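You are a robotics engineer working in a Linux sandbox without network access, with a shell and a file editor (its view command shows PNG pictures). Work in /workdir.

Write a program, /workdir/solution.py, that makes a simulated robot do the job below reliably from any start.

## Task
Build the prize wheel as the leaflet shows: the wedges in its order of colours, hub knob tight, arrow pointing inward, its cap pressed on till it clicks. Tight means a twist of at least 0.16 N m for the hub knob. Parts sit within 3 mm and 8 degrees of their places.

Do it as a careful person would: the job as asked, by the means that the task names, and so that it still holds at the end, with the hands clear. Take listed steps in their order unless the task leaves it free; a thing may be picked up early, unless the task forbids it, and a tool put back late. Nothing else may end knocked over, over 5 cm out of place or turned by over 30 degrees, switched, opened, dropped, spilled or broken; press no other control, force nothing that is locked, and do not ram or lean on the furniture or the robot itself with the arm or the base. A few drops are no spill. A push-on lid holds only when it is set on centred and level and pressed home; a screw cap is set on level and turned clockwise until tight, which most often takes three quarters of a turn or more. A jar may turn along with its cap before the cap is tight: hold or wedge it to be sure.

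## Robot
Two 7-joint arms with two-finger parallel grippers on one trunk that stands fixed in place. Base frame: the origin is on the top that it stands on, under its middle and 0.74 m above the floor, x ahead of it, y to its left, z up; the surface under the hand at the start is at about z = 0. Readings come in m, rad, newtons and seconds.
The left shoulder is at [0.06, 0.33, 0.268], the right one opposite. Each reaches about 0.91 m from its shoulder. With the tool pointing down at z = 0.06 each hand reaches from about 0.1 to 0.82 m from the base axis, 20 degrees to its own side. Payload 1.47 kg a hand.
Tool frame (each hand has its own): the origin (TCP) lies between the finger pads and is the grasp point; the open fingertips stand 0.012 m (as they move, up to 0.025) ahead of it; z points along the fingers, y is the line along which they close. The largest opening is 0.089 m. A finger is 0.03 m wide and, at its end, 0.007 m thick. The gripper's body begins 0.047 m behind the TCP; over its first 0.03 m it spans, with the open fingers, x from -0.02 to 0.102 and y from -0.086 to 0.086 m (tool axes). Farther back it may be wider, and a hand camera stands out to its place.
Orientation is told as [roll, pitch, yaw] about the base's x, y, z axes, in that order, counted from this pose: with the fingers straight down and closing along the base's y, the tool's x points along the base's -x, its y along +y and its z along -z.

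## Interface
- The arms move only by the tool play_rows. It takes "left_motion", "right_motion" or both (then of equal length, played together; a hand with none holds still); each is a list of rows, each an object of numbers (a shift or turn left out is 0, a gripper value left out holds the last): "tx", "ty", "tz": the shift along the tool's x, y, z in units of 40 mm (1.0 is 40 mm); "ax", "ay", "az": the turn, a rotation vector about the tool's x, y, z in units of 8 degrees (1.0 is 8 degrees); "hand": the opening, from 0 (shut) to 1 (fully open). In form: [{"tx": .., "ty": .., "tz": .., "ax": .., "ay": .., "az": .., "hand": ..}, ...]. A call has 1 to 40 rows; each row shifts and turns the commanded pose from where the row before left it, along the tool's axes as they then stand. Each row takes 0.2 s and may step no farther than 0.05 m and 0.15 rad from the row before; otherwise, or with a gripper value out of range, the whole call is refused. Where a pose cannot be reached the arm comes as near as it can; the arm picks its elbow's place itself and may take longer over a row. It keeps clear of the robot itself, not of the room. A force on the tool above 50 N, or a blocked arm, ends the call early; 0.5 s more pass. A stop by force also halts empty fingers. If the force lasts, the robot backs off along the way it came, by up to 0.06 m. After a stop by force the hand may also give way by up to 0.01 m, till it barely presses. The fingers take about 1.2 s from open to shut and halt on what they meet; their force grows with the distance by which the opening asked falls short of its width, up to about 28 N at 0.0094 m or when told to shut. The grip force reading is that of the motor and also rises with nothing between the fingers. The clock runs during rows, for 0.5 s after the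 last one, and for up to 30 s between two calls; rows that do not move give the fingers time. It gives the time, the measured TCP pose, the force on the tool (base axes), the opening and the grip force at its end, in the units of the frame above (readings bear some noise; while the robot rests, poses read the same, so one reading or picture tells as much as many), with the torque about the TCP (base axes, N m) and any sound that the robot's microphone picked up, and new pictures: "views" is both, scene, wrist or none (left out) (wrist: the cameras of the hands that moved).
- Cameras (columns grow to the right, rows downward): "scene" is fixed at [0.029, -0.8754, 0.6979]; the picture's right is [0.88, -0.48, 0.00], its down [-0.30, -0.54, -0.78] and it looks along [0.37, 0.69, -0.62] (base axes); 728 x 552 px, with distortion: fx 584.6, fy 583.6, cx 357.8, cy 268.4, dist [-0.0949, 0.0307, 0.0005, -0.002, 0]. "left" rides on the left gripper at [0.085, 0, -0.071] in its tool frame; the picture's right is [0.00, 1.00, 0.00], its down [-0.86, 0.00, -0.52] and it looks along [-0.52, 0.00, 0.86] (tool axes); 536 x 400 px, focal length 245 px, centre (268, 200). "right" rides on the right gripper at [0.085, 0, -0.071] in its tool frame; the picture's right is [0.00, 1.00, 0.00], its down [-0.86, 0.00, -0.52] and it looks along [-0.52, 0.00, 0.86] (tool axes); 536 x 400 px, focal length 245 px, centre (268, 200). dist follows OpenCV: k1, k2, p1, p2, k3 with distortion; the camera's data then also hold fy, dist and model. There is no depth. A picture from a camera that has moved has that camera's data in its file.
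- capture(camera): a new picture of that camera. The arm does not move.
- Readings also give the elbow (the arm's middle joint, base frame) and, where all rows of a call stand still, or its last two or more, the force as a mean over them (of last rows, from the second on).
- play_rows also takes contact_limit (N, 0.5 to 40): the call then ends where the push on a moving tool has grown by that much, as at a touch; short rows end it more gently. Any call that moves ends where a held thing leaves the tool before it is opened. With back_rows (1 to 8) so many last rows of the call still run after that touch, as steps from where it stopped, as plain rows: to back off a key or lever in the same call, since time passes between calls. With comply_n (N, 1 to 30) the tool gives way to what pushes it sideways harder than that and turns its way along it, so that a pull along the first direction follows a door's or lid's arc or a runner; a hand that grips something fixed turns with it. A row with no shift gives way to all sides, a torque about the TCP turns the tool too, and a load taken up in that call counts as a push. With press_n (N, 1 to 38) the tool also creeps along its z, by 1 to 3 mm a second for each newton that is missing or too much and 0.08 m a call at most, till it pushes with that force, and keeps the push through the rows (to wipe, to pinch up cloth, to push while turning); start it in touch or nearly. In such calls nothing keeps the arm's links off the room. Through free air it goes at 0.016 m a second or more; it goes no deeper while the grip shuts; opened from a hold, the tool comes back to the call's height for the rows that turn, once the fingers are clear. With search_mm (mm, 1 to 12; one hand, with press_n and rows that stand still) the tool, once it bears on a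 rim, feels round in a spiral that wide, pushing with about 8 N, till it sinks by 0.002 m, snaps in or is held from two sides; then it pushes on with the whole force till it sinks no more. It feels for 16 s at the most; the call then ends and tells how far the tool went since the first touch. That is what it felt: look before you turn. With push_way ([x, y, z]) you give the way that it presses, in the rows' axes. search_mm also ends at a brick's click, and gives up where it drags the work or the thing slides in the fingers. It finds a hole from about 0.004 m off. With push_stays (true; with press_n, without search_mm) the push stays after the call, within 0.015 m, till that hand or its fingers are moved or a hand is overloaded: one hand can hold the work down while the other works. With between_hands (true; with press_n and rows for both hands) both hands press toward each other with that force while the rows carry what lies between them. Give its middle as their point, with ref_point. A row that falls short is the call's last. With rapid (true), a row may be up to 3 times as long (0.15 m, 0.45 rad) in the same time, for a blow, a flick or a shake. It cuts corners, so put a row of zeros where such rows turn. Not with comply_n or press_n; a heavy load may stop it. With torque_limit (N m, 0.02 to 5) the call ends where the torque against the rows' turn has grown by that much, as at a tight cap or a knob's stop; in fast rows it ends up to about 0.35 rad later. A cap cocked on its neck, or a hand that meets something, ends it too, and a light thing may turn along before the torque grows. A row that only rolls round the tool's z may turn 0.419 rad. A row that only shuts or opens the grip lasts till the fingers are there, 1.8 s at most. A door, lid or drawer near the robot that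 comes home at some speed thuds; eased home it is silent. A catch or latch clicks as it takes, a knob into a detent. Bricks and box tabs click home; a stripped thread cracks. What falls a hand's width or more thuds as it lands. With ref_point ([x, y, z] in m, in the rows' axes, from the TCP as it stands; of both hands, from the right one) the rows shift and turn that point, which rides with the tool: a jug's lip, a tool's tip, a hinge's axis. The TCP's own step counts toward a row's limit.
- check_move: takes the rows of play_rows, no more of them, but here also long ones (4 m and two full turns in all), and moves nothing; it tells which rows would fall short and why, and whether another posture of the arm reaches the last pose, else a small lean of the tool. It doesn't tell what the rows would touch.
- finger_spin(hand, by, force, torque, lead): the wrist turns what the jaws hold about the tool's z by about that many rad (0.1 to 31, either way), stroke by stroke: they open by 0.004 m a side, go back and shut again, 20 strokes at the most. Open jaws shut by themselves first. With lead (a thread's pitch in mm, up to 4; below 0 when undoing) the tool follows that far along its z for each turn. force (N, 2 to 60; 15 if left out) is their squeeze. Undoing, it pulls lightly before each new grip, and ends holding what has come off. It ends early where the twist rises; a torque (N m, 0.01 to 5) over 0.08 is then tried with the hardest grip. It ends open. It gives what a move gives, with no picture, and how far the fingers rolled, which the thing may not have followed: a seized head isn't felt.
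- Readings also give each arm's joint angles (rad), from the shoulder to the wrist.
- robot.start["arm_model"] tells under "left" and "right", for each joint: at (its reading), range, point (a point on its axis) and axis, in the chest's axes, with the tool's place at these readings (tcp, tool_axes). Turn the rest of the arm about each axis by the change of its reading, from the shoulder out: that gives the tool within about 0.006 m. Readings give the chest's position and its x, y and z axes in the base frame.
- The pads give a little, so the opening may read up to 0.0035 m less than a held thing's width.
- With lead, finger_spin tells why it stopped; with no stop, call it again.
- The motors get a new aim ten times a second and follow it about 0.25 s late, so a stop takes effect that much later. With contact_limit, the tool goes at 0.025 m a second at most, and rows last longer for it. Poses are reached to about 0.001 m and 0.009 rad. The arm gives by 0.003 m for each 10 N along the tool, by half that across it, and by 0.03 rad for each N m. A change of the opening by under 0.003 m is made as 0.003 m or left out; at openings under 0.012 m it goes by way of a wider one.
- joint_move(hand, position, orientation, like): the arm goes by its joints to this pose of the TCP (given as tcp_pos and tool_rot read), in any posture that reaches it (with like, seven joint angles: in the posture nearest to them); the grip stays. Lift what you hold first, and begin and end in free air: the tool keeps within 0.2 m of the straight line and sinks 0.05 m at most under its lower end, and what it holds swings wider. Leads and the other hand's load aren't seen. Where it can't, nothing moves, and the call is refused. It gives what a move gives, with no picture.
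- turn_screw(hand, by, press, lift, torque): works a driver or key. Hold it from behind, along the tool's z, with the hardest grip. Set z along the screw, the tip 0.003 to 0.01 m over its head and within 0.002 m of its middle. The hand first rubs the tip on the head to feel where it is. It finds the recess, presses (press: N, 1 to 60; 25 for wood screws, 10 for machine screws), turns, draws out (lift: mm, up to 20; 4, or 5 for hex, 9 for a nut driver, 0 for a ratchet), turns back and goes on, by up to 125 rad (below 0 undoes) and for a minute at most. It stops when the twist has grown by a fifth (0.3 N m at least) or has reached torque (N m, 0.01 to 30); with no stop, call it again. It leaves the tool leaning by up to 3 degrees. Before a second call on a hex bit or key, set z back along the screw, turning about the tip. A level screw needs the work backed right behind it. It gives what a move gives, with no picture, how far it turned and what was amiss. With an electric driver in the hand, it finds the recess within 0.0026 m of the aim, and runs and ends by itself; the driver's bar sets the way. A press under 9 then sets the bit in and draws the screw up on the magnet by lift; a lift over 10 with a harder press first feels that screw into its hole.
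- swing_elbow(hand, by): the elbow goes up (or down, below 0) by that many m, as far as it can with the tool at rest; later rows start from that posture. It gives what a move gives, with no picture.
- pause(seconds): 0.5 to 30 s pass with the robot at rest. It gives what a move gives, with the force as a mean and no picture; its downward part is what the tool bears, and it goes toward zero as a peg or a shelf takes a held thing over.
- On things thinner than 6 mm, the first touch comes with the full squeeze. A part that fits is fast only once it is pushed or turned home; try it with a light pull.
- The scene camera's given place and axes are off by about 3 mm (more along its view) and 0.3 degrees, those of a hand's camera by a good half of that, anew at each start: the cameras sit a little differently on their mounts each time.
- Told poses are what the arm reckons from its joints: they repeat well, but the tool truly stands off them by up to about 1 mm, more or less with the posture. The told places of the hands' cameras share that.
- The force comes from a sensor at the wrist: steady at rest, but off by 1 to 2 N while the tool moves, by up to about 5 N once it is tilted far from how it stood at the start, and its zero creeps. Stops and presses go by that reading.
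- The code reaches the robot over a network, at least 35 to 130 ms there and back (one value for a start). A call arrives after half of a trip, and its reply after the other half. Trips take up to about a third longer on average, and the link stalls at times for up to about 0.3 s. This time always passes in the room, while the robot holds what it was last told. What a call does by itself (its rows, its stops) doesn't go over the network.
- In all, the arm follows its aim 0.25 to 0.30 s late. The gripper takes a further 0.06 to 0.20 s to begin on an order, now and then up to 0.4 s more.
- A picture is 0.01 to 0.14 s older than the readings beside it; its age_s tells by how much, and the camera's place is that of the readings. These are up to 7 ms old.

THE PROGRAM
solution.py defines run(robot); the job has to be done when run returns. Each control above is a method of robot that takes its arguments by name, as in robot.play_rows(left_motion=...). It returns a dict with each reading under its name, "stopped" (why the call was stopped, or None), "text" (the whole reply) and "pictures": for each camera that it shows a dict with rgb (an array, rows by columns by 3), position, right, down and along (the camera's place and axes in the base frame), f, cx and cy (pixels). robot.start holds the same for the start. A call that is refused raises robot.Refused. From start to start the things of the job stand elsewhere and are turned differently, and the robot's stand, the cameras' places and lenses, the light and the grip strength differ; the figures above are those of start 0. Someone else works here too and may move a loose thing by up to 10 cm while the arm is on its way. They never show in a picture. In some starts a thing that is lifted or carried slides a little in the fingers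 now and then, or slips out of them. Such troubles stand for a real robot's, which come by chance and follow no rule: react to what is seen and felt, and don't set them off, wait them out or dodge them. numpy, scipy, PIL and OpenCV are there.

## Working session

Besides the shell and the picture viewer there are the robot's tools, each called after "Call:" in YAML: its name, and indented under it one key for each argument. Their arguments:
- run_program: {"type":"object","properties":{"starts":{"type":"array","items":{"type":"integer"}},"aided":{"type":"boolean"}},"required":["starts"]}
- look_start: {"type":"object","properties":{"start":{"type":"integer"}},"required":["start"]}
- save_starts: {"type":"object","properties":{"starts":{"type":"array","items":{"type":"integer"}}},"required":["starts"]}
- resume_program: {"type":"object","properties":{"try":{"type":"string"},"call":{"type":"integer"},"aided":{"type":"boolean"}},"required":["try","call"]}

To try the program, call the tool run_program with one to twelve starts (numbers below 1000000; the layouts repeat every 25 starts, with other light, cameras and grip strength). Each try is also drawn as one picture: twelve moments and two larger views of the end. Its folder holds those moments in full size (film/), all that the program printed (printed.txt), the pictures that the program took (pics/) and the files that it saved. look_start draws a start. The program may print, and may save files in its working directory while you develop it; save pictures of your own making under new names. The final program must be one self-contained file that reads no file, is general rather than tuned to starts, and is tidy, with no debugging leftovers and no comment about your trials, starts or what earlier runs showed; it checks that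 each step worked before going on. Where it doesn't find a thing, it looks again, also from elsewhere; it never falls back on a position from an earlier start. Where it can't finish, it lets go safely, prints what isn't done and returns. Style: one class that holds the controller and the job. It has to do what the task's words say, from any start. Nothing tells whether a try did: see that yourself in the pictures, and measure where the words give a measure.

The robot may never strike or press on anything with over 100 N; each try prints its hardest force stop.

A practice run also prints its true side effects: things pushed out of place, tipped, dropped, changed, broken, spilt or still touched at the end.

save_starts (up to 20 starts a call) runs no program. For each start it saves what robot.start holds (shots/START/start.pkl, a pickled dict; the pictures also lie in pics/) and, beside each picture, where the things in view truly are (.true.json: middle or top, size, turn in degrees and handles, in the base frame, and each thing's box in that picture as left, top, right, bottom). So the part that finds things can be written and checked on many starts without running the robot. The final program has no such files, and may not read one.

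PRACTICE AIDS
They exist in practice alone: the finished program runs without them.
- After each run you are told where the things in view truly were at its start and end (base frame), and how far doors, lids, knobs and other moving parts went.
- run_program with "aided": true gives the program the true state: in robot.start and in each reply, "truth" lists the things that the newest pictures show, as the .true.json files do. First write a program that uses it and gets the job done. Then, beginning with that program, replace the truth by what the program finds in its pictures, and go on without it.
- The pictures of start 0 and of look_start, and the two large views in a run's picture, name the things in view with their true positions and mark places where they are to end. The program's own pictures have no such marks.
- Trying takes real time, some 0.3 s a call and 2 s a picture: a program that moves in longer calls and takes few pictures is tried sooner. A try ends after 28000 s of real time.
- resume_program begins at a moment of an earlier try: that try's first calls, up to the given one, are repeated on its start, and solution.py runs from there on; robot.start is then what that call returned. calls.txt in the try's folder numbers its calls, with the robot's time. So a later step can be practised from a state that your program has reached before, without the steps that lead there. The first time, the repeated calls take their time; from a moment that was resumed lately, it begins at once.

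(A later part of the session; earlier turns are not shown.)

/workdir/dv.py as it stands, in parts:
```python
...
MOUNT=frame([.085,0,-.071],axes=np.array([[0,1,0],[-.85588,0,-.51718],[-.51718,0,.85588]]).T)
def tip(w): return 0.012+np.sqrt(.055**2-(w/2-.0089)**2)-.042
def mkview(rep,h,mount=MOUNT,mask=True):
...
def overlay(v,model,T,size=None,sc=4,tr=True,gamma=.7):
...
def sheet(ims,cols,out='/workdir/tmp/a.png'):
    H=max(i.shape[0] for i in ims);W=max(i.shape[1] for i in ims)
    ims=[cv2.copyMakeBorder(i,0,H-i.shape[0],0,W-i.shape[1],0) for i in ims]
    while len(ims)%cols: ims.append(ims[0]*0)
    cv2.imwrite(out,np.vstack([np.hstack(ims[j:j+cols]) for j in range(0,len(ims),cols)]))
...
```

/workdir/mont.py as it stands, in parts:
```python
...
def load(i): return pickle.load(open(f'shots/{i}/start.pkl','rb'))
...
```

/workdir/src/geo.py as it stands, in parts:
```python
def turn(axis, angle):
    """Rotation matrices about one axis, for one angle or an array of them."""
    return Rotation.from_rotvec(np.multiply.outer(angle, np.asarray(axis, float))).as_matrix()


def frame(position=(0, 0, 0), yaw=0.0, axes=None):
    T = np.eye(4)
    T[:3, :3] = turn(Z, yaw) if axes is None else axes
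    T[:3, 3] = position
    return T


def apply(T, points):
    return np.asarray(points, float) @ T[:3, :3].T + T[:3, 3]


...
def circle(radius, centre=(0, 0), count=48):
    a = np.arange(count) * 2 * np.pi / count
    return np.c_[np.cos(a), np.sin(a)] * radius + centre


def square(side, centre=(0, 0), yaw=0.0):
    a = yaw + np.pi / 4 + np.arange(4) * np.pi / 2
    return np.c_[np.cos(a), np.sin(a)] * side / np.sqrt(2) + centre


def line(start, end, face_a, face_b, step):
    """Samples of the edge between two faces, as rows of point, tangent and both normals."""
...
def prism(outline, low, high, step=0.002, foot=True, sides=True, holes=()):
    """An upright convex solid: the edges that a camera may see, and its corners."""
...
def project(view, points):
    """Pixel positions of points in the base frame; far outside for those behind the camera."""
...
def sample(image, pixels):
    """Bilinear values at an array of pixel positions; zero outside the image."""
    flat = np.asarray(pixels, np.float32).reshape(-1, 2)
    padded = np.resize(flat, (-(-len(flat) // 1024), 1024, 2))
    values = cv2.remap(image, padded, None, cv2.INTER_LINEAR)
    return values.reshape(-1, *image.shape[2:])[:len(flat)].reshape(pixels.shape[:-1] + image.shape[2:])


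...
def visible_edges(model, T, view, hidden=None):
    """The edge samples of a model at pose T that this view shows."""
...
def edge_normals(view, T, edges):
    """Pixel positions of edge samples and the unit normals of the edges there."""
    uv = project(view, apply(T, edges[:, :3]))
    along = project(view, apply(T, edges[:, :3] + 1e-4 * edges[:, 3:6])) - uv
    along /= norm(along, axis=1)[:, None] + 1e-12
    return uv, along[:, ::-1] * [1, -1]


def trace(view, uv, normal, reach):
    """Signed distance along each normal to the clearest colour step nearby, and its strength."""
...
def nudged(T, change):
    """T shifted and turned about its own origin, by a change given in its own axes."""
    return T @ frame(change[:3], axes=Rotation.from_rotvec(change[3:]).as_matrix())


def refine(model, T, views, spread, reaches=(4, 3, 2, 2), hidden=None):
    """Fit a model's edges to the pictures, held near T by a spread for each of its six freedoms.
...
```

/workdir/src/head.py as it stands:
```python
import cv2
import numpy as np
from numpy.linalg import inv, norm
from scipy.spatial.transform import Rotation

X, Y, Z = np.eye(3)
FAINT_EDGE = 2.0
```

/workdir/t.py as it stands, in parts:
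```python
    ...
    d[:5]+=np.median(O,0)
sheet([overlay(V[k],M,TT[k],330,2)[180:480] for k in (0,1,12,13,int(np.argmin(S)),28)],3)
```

View /workdir/tmp/a.png

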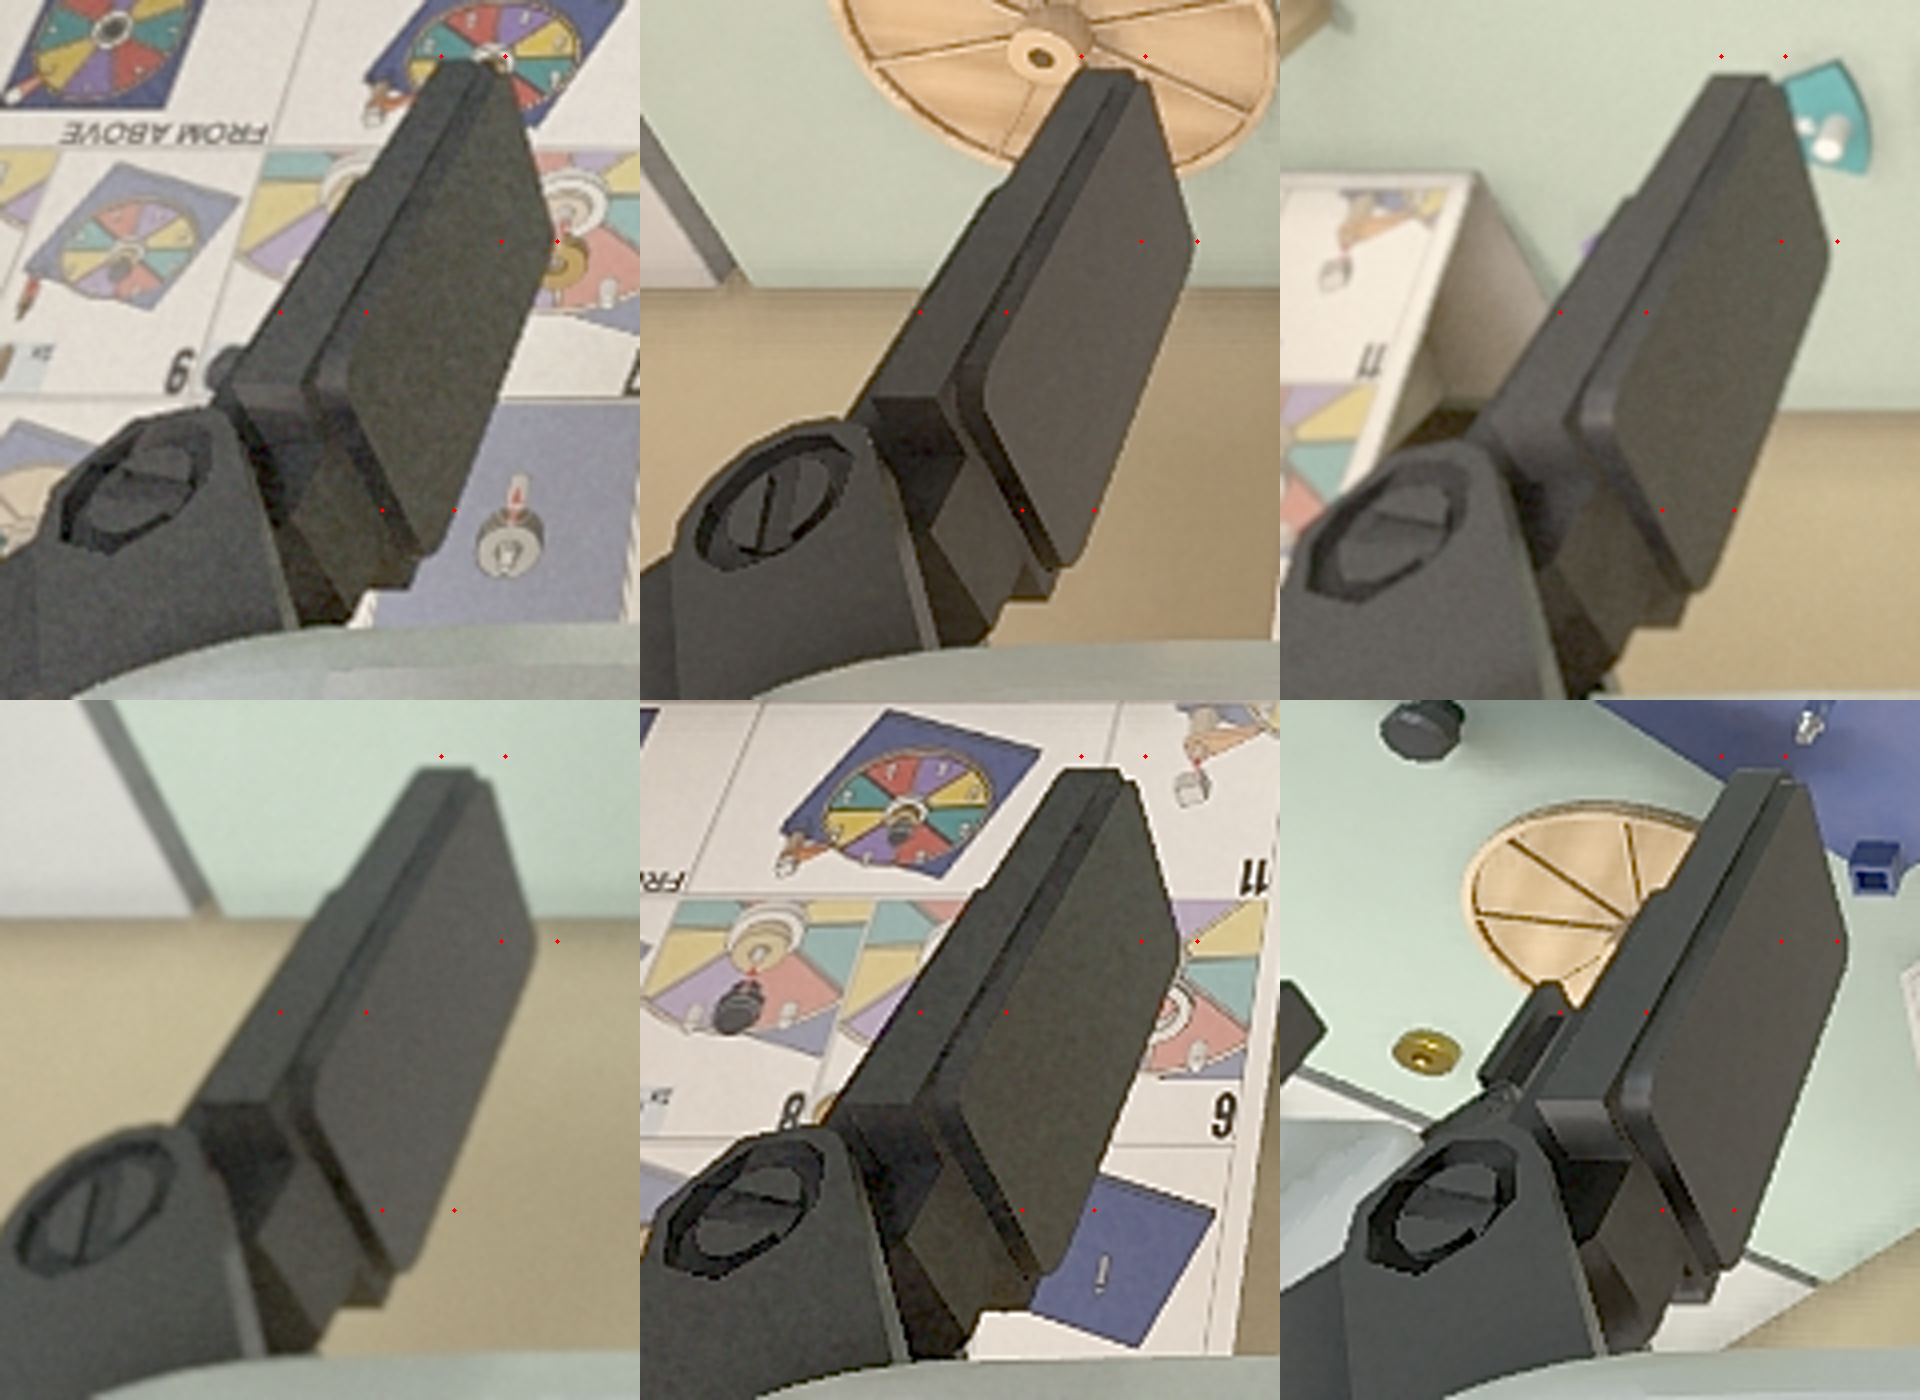

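```bash
cd /workdir && sed -i 's/N=(Z,Z)/N=(Z,-Z)/; s/330,2)\[180:480\]/330,1.6)[150:390]/' t.py && python3 t.py && cp t.py fingercal.py
```

```text
[0. 0. 0. 0. 0. 0.] mean [ 0.78  0.26 -1.21 -0.13 -0.22  0.11] std [1.46 0.99 1.8  1.27 0.28 0.76] sup [0.49 0.78 0.88] [0.02 0.27 0.34 0.15 0.04]
[-1.3   0.36 -1.42  0.79  0.73  0.  ] mean [-0.03  0.3  -0.01 -0.04 -0.14 -0.2 ] std [1.48 1.06 1.79 1.09 0.42 0.83] sup [0.88 0.94 0.97] [0.03 0.14 0.1  0.08 0.1 ]
[-1.36  0.42 -1.5   0.83  0.77  0.  ] mean [-0.08  0.3   0.07 -0.04 -0.11 -0.2 ] std [1.48 1.06 1.79 1.09 0.43 0.83] sup [0.89 0.94 0.97] [0.03 0.14 0.11 0.08 0.1 ]
[-1.35  0.42 -1.48  0.84  0.77  0.  ] mean [-0.08  0.3   0.06 -0.03 -0.13 -0.2 ] std [1.48 1.06 1.79 1.09 0.42 0.83] sup [0.89 0.94 0.97] [0.03 0.14 0.11 0.08 0.1 ]
[-1.35  0.42 -1.49  0.84  0.77  0.  ] mean [-0.08  0.3   0.06 -0.03 -0.13 -0.2 ] std [1.48 1.06 1.79 1.09 0.43 0.83] sup [0.89 0.94 0.97] [0.03 0.14 0.11 0.08 0.1 ]
[-1.35  0.42 -1.49  0.84  0.76  0.  ] mean [-0.08  0.3   0.06 -0.03 -0.14 -0.2 ] std [1.48 1.06 1.79 1.09 0.42 0.83] sup [0.89 0.94 0.97] [0.03 0.14 0.12 0.08 0.1 ]
```

```bash
cd /workdir && cat >> dv.py <<'E'
def fingers(w=.0888):
    t=tip(w);E=[];N=(Z,-Z)
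    for s in(1,-1):
        y=s*w/2
        E+=[line([.011,y,t-.00135],[-.011,y,t-.00135],*N,.001),
            line([-.0146,y,t-.004],[-.0146,y,t-.030],*N,.001),
            line([.0135,y+s*.002,t],[.0135,y+s*.0055,t],*N,.0005),
            line([.015,y+s*.00734,t-.002],[.015,y+s*.00734,t-.012],*N,.001),
            line([.015,y+s*.00826,t-.017],[.015,y+s*.00826,t-.035],*N,.001)]
    return [(np.vstack(E),[])]
def vec(T): return np.r_[T[:3,3],Rotation.from_matrix(T[:3,:3]).as_rotvec()]*1e3
def fingermount(reps,h):
    V=[mkview(r,h,mask=False) for r in reps]
    for v in V: v['pose']=MOUNT
    T,s=refine(fingers(),np.eye(4),V,[.002,.002,.002,.002,.002,.002],(8,6,4,3,2,2))
    return inv(T)@MOUNT,vec(T),s
def dimfit(build,d0,T,views,free=(1,1,.001,0,0,1),iters=(5,4,3,2,2,2),show=True):
    keys=list(d0);d=np.array([d0[k] for k in keys],float);free=np.array(free,float)
    B=lambda d:build(**{k:x*1e-3 for k,x in zip(keys,d)})
    def flat(M): return np.vstack([e for e,_ in M])
    for reach in iters:
        M=B(d);A=flat(M);Ms=[flat(B(d+u*1e-4)) for u in np.eye(len(d))]
        k=0;Mi=[]
        for e,c in M: Mi.append((np.c_[e,np.arange(k,k+len(e))],c));k+=len(e)
        rows=[]
        for v in views:
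            e=visible_edges(Mi,T,v)
            if len(e)==0: continue
            idx=e[:,12].astype(int);uv,n=edge_normals(v,T,e);o,s=trace(v,uv,n,reach)
            J=[((project(v,apply(nudged(T,u*1e-5),e[:,:3]))-uv)*n).sum(1)/1e-2*(f>0) for u,f in zip(np.eye(6),free)]
            J+=[((project(v,apply(T,m[idx,:3]))-uv)*n).sum(1)/1e-4 if len(m)==len(A) else uv[:,0]*0 for m in Ms]
            rows.append(np.c_[np.array(J).T,o,s])
        rows=np.vstack(rows);J,o,s=rows[:,:-2],rows[:,-2],rows[:,-1];st=np.zeros(J.shape[1])
        for sc in np.array([1,.6,.4,.3,.25])*reach:
            w=np.clip((s-2)/6,0,1)/(1+((o-J@st)/sc)**2)**2
            st=np.linalg.solve((J.T*w)@J+np.diag(np.r_[[1e-3,1e-3,.2,1e-3,1e-3,1e-4],[.2]*len(d)]),(J.T*w)@o)
        T=nudged(T,st[:6]*1e-3);d=d+st[6:]
    r=o-J@st
    print(vec(T),{k:round(float(x),2) for k,x in zip(keys,d)},'sup',np.mean((abs(r)<.9)&(s>2)).round(2),'rms',np.sqrt((w*r*r).sum()/w.sum()).round(2))
    return B(d),T
E
cat > t.py <<'E'
from dv import *
L3=pickle.load(open('runs/003_start19/log.pkl','rb'));L4=pickle.load(open('runs/004_start19/log.pkl','rb'))
mt={}
for h,ids in(('right',(30,37,44,53)),('left',(71,72,81,82))):
    for i in ids: print(fingermount([L4[i]],h)[1:])
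    mt[h]=fingermount([L4[i] for i in ids],h)[0]
V4=lambda h,*ids:[mkview(L4[i],h,mt[h]) for i in ids]
V3=lambda *ids:[mkview(L3[i],'right',mt['right']) for i in ids]
ims=[];rad=np.radians
def do(build,d,p,yaw,V,nshow=2,**k):
    M,T=dimfit(build,d,frame([*p,0],rad(yaw)),V,**k);ims.extend(overlay(v,M,T,None,None) for v in V[:nshow])
do(lambda s,h:[prism(square(s),0,h,.0013)],dict(s=20,h=16.5),(.417,-.443),134,V4('right',30,31,33,34))
def arrow(w,back,sh,tipx,tw,h,hole): return [prism(np.array([[-back,-w/2],[sh,-w/2],[tipx,-tw/2],[tipx,tw/2],[sh,w/2],[-back,w/2]])+[-.02,0],0,h,.0017,holes=[square(hole,(-.02,0))])]
do(arrow,dict(w=20,back=10,sh=10,tipx=50,tw=3,h=10,hole=9),(.573,-.332),-22+180,V4('right',37,38,40,41))
wash=lambda r,ri,h:[prism(circle(r),0,h,holes=[circle(ri,count=24)])]
do(wash,dict(r=21,ri=7,h=10),(.28,-.442),0,V4('right',44,45),free=(1,1,1,0,0,0))
do(wash,dict(r=19,ri=7,h=12),(.178,-.388),0,V4('right',48,49),free=(1,1,1,0,0,0))
do(wash,dict(r=29,ri=17.5,h=11),(.149,-.242),0,V4('right',57,58),free=(1,1,1,0,0,0))
do(lambda rs,r,z0,z1,rt,h:[prism(circle(rs),0,z0),prism(circle(r),z0,z1),prism(circle(rt),z1,h,foot=False,sides=False)],dict(rs=11,r=17.7,z0=12,z1=24,rt=15,h=27),(.192,-.156),0,V4('right',53,54),free=(1,1,1,0,0,0))
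do(lambda s,z,t,h:[prism(square(s),0,z,.0017),prism(square(t),z,h,.0013,foot=False)],dict(s=16,z=53,t=8.1,h=73),(.382,.291),0,V4('left',78,71,72,74,75))
def wedge(xa,R,off,r0,h,px,pr,top):
    c=np.array([-.0605,0]);a=np.pi/8;e=a-np.arcsin(off/R);y0=r0*np.tan(a)-off/np.cos(a);t=np.linspace(-e,e,13)
    return [prism(np.vstack([[r0,-y0],np.c_[np.cos(t),np.sin(t)]*R,[r0,y0]])+c,0,h,.0023),prism(circle(pr,c+[px,0],24),h,top,foot=False)]
do(lambda **k:wedge(0,R=.101,**k),dict(off=2.2,r0=20,h=8,px=83,pr=6,top=26),(.341,.436),-85,V4('left',81,82,84,85),iters=(8,6,4,3,2,2,2))
def disc(R,Ri,zr,hub,top,hole,rib,zrib):
    E=[]
    for a in np.arange(8)*np.pi/4+np.pi/8*0:
        Q=turn(Z,a)
        for s in(1,-1): E.append(line(Q@[.022,s*rib/2,zrib],Q@[.097,s*rib/2,zrib],Q@[0,s,0],Z,.006))
    return [prism(circle(R,count=96),0,zr,.01,holes=[circle(Ri,count=96)]),(np.vstack(E),[]),prism(circle(hub),.01,top,foot=False,holes=[circle(hole,count=24)])]
do(disc,dict(R=108,Ri=102,zr=14,hub=17,top=30,hole=6.5,rib=3,zrib=12),(.394,-.25),-80,V3(15,14,13))
def base(s,h,sx,sy,so,si,sz,ar,az,sr,top):
    return [prism(square(s),0,h,.0071),prism(square(so,(sx,sy),np.pi/4),h,sz,.0017,foot=False,holes=[square(si,(sx,sy),np.pi/4)]),prism(circle(ar,count=24),h+.01,az,foot=False),prism(circle(sr,count=24),az,top,foot=False)]
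do(base,dict(s=240,h=16,sx=101,sy=101,so=26,si=17,sz=36,ar=6,az=73,sr=4,top=83),(.385,.033),-90,V3(13,7,10,11,12,6)+V4('right',63,64,66,67),iters=(8,6,4,3,2,2,2))
sheet(ims,5)
E
python3 t.py; cp t.py dims.py
```

```text
(array([ 0.57, -0.43,  1.4 ,  0.34,  0.01, -0.26]), np.float64(0.9817073170731707))
(array([ 0.6 , -0.43,  1.39,  0.47,  0.02, -0.25]), np.float64(0.9817073170731707))
(array([ 0.58, -0.44,  1.45,  0.54,  0.06, -0.44]), np.float64(0.975609756097561))
(array([ 0.6 , -0.43,  1.33, -0.01,  0.01, -0.07]), np.float64(0.9512195121951219))
(array([-0.37,  0.89,  2.87,  0.16, -0.09, -0.75]), np.float64(0.975609756097561))
(array([-0.37,  0.89,  2.88,  0.37,  0.03, -0.86]), np.float64(0.975609756097561))
(array([-0.38,  0.9 ,  2.87,  0.26,  0.11, -0.6 ]), np.float64(0.975609756097561))
(array([-0.39,  0.9 ,  2.85,  0.13, -0.01, -0.57]), np.float64(0.9634146341463414))
[ 417.24 -444.23    0.62    0.      0.   2332.97] {'s': 19.68, 'h': 16.05} sup 0.8 rms 0.26
[ 573.41 -333.64    0.53    0.      0.   2755.23] {'w': 19.98, 'back': 10.34, 'sh': 9.14, 'tipx': 49.45, 'tw': 1.89, 'h': 9.34, 'hole': 9.01} sup 0.75 rms 0.21
[ 279.95 -442.73    0.39    0.      0.      0.  ] {'r': 21.06, 'ri': 6.48, 'h': 8.52} sup 0.83 rms 0.2
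[ 177.77 -386.29    4.31    0.      0.      0.  ] {'r': 17.95, 'ri': 7.07, 'h': 12.0} sup 0.82 rms 0.25
[ 150.08 -241.16    0.17    0.      0.      0.  ] {'r': 29.53, 'ri': 18.12, 'h': 6.68} sup 0.96 rms 0.22
[ 193.89 -156.31   -1.36    0.      0.      0.  ] {'rs': 11.33, 'r': 16.66, 'z0': 12.0, 'z1': 24.0, 'rt': 17.76, 'h': 24.64} sup 0.83 rms 0.3
[382.19 290.97  -1.11   0.     0.     0.08] {'s': 15.69, 'z': 52.42, 't': 7.68, 'h': 72.95} sup 0.85 rms 0.26
[  340.96   436.53     0.51     0.       0.   -1489.25] {'off': 2.08, 'r0': 20.37, 'h': 6.49, 'px': 87.75, 'pr': 6.1, 'top': 23.28} sup 0.95 rms 0.23
[  394.37  -250.95     0.03     0.       0.   -1388.73] {'R': 107.86, 'Ri': 102.66, 'zr': 11.27, 'hub': 16.94, 'top': 29.29, 'hole': 6.18, 'rib': 8.62, 'zrib': 15.35} sup 0.55 rms 0.27
[  386.49    32.55    -1.15    -0.      -0.   -1578.69] {'s': 239.13, 'h': 19.63, 'sx': 99.88, 'sy': 99.16, 'so': 24.85, 'si': 16.8, 'sz': 41.21, 'ar': 5.97, 'az': 72.59, 'sr': 3.94, 'top': 82.82} sup 0.79 rms 0.3
```

View /workdir/tmp/a.png

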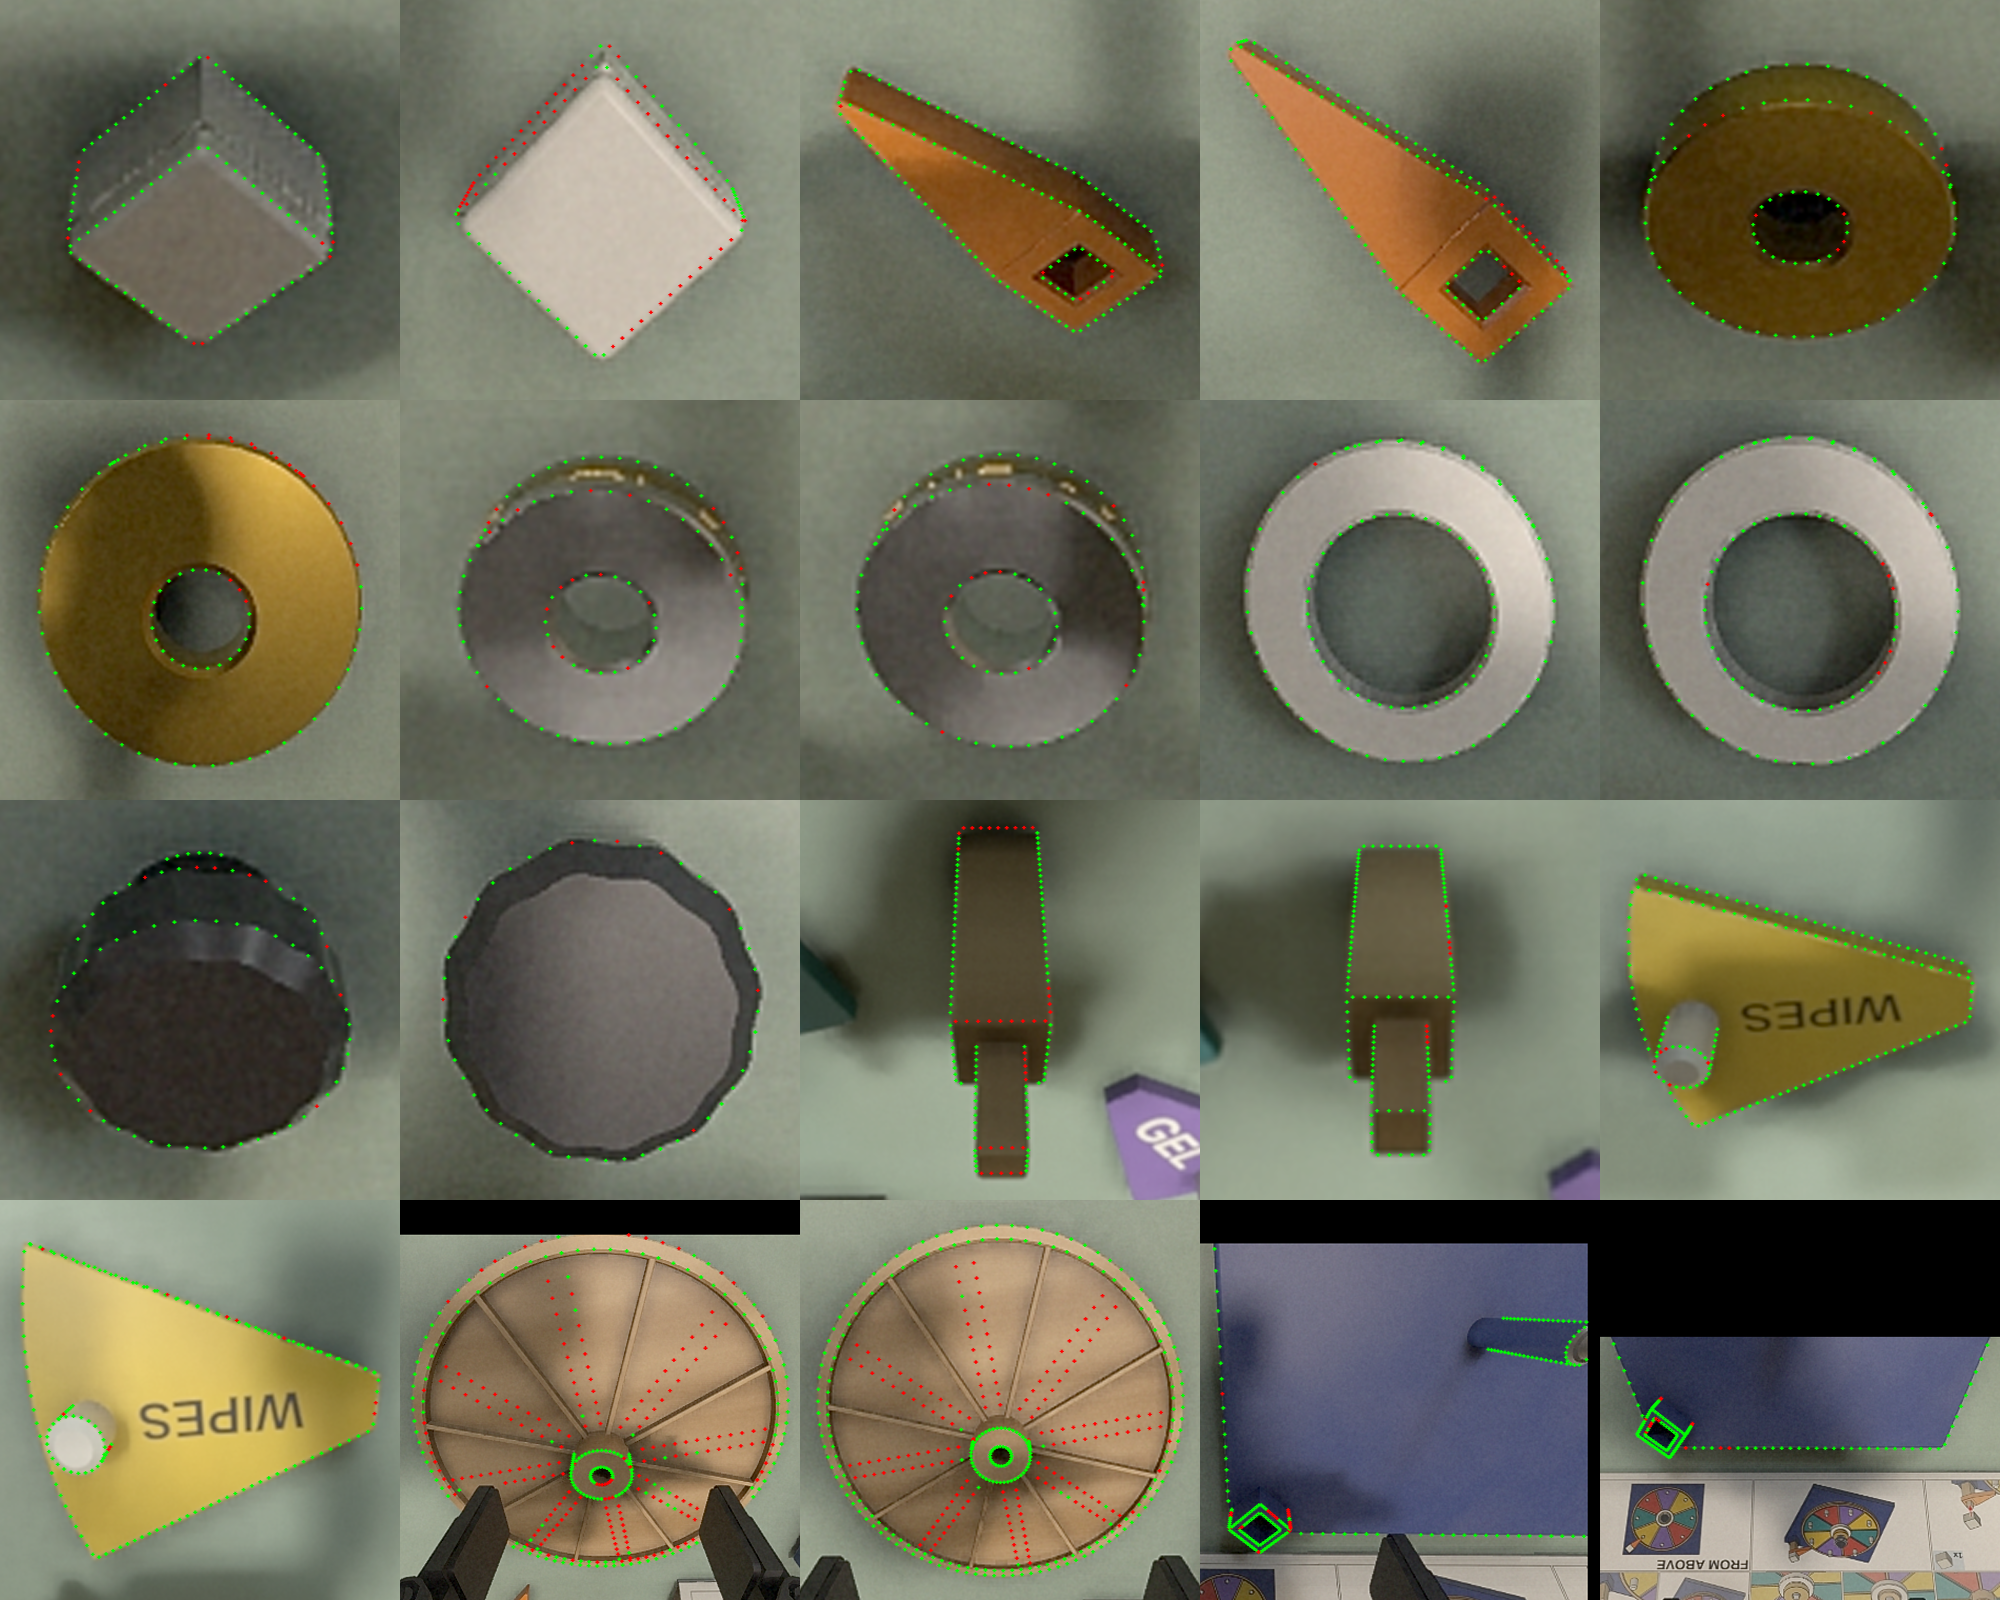

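```bash
cd /workdir && cat > t.py <<'E'
from dv import *
L3=pickle.load(open('runs/003_start19/log.pkl','rb'));L4=pickle.load(open('runs/004_start19/log.pkl','rb'))
mt=fingermount([L4[i] for i in (30,37,44,53)],'right')[0]
V3=lambda *ids:[mkview(L3[i],'right',mt) for i in ids]
ims=[];rad=np.radians
def disc(R,Ri,zr,hub,top,rib,zrib):
    E=[]
    for a in np.arange(8)*np.pi/4+np.pi/8:
        Q=turn(Z,a)
        for s in(1,-1): E.append(line(Q@[.022,s*rib/2,zrib],Q@[.097,s*rib/2,zrib],Q@[0,s,0],Z,.006))
    return [prism(circle(R,count=96),0,zr,.01,holes=[circle(Ri,count=96)]),(np.vstack(E),[]),prism(circle(hub),.01,top,foot=False)]
V=V3(15,14)
M,T=dimfit(disc,dict(R=108,Ri=102.6,zr=12,hub=17,top=30,rib=3,zrib=12),frame([.394,-.251,0],rad(-80)),V,iters=(3,2,2,1.5,1.5))
ims.append(overlay(V[0],M,T,380,2.5))
def leaf(w,v1,z1,z0):
    c=[[0,-w/2,z0],[0,w/2,z0],[v1,w/2,z1],[v1,-w/2,z1]]
    return [(np.vstack([line(c[i],c[(i+1)%4],Z,-Z,.0093) for i in range(4)]),[])]
V=V3(2,3,4,5,6,7,8)
M,T=dimfit(leaf,dict(w=420,v1=135,z1=265,z0=1),frame([.5365,.03,0],0),V,free=(1,1,0,0,0,1),iters=(10,8,6,4,3,2,2))
E=M[0][0];print(E[:,0].max(),E[:,2].max())
v1,z1=E[:,0].max(),E[:,2].max()
U,S=np.meshgrid(np.arange(.23,-.23,-.0005),np.arange(1.07,-.07,-1/594))
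P=apply(T,np.stack([S*v1,U,S*z1],-1))
im=sample(V[2]['rgb'],project(V[2],P))[:,:,::-1].copy();im=cv2.convertScaleAbs(im,alpha=1.4)
for u in np.arange(-.2,.21,.05):cv2.putText(im,'%.2f'%u,(int((.23-u)/.0005)-15,670),0,.4,(0,0,255));cv2.circle(im,(int((.23-u)/.0005),650),2,(0,0,255),-1)
for s in np.arange(0,1.01,.1):cv2.putText(im,'%.1f'%s,(0,int((1.07-s)*594)+4),0,.4,(0,0,255));cv2.circle(im,(30,int((1.07-s)*594)),2,(0,0,255),-1)
ims.append(im);sheet(ims,2)
E
python3 t.py
```

```text
[  394.37  -250.96    -0.59     0.       0.   -1400.05] {'R': 107.58, 'Ri': 102.63, 'zr': 12.44, 'hub': 16.96, 'top': 29.67, 'rib': 2.45, 'zrib': 11.3} sup 0.89 rms 0.18
[537.96  28.73   0.     0.     0.    -3.5 ] {'w': 421.27, 'v1': 150.24, 'z1': 264.77, 'z0': 3.81} sup 1.0 rms 0.23
0.1502405964791774 0.2647706101314638
```

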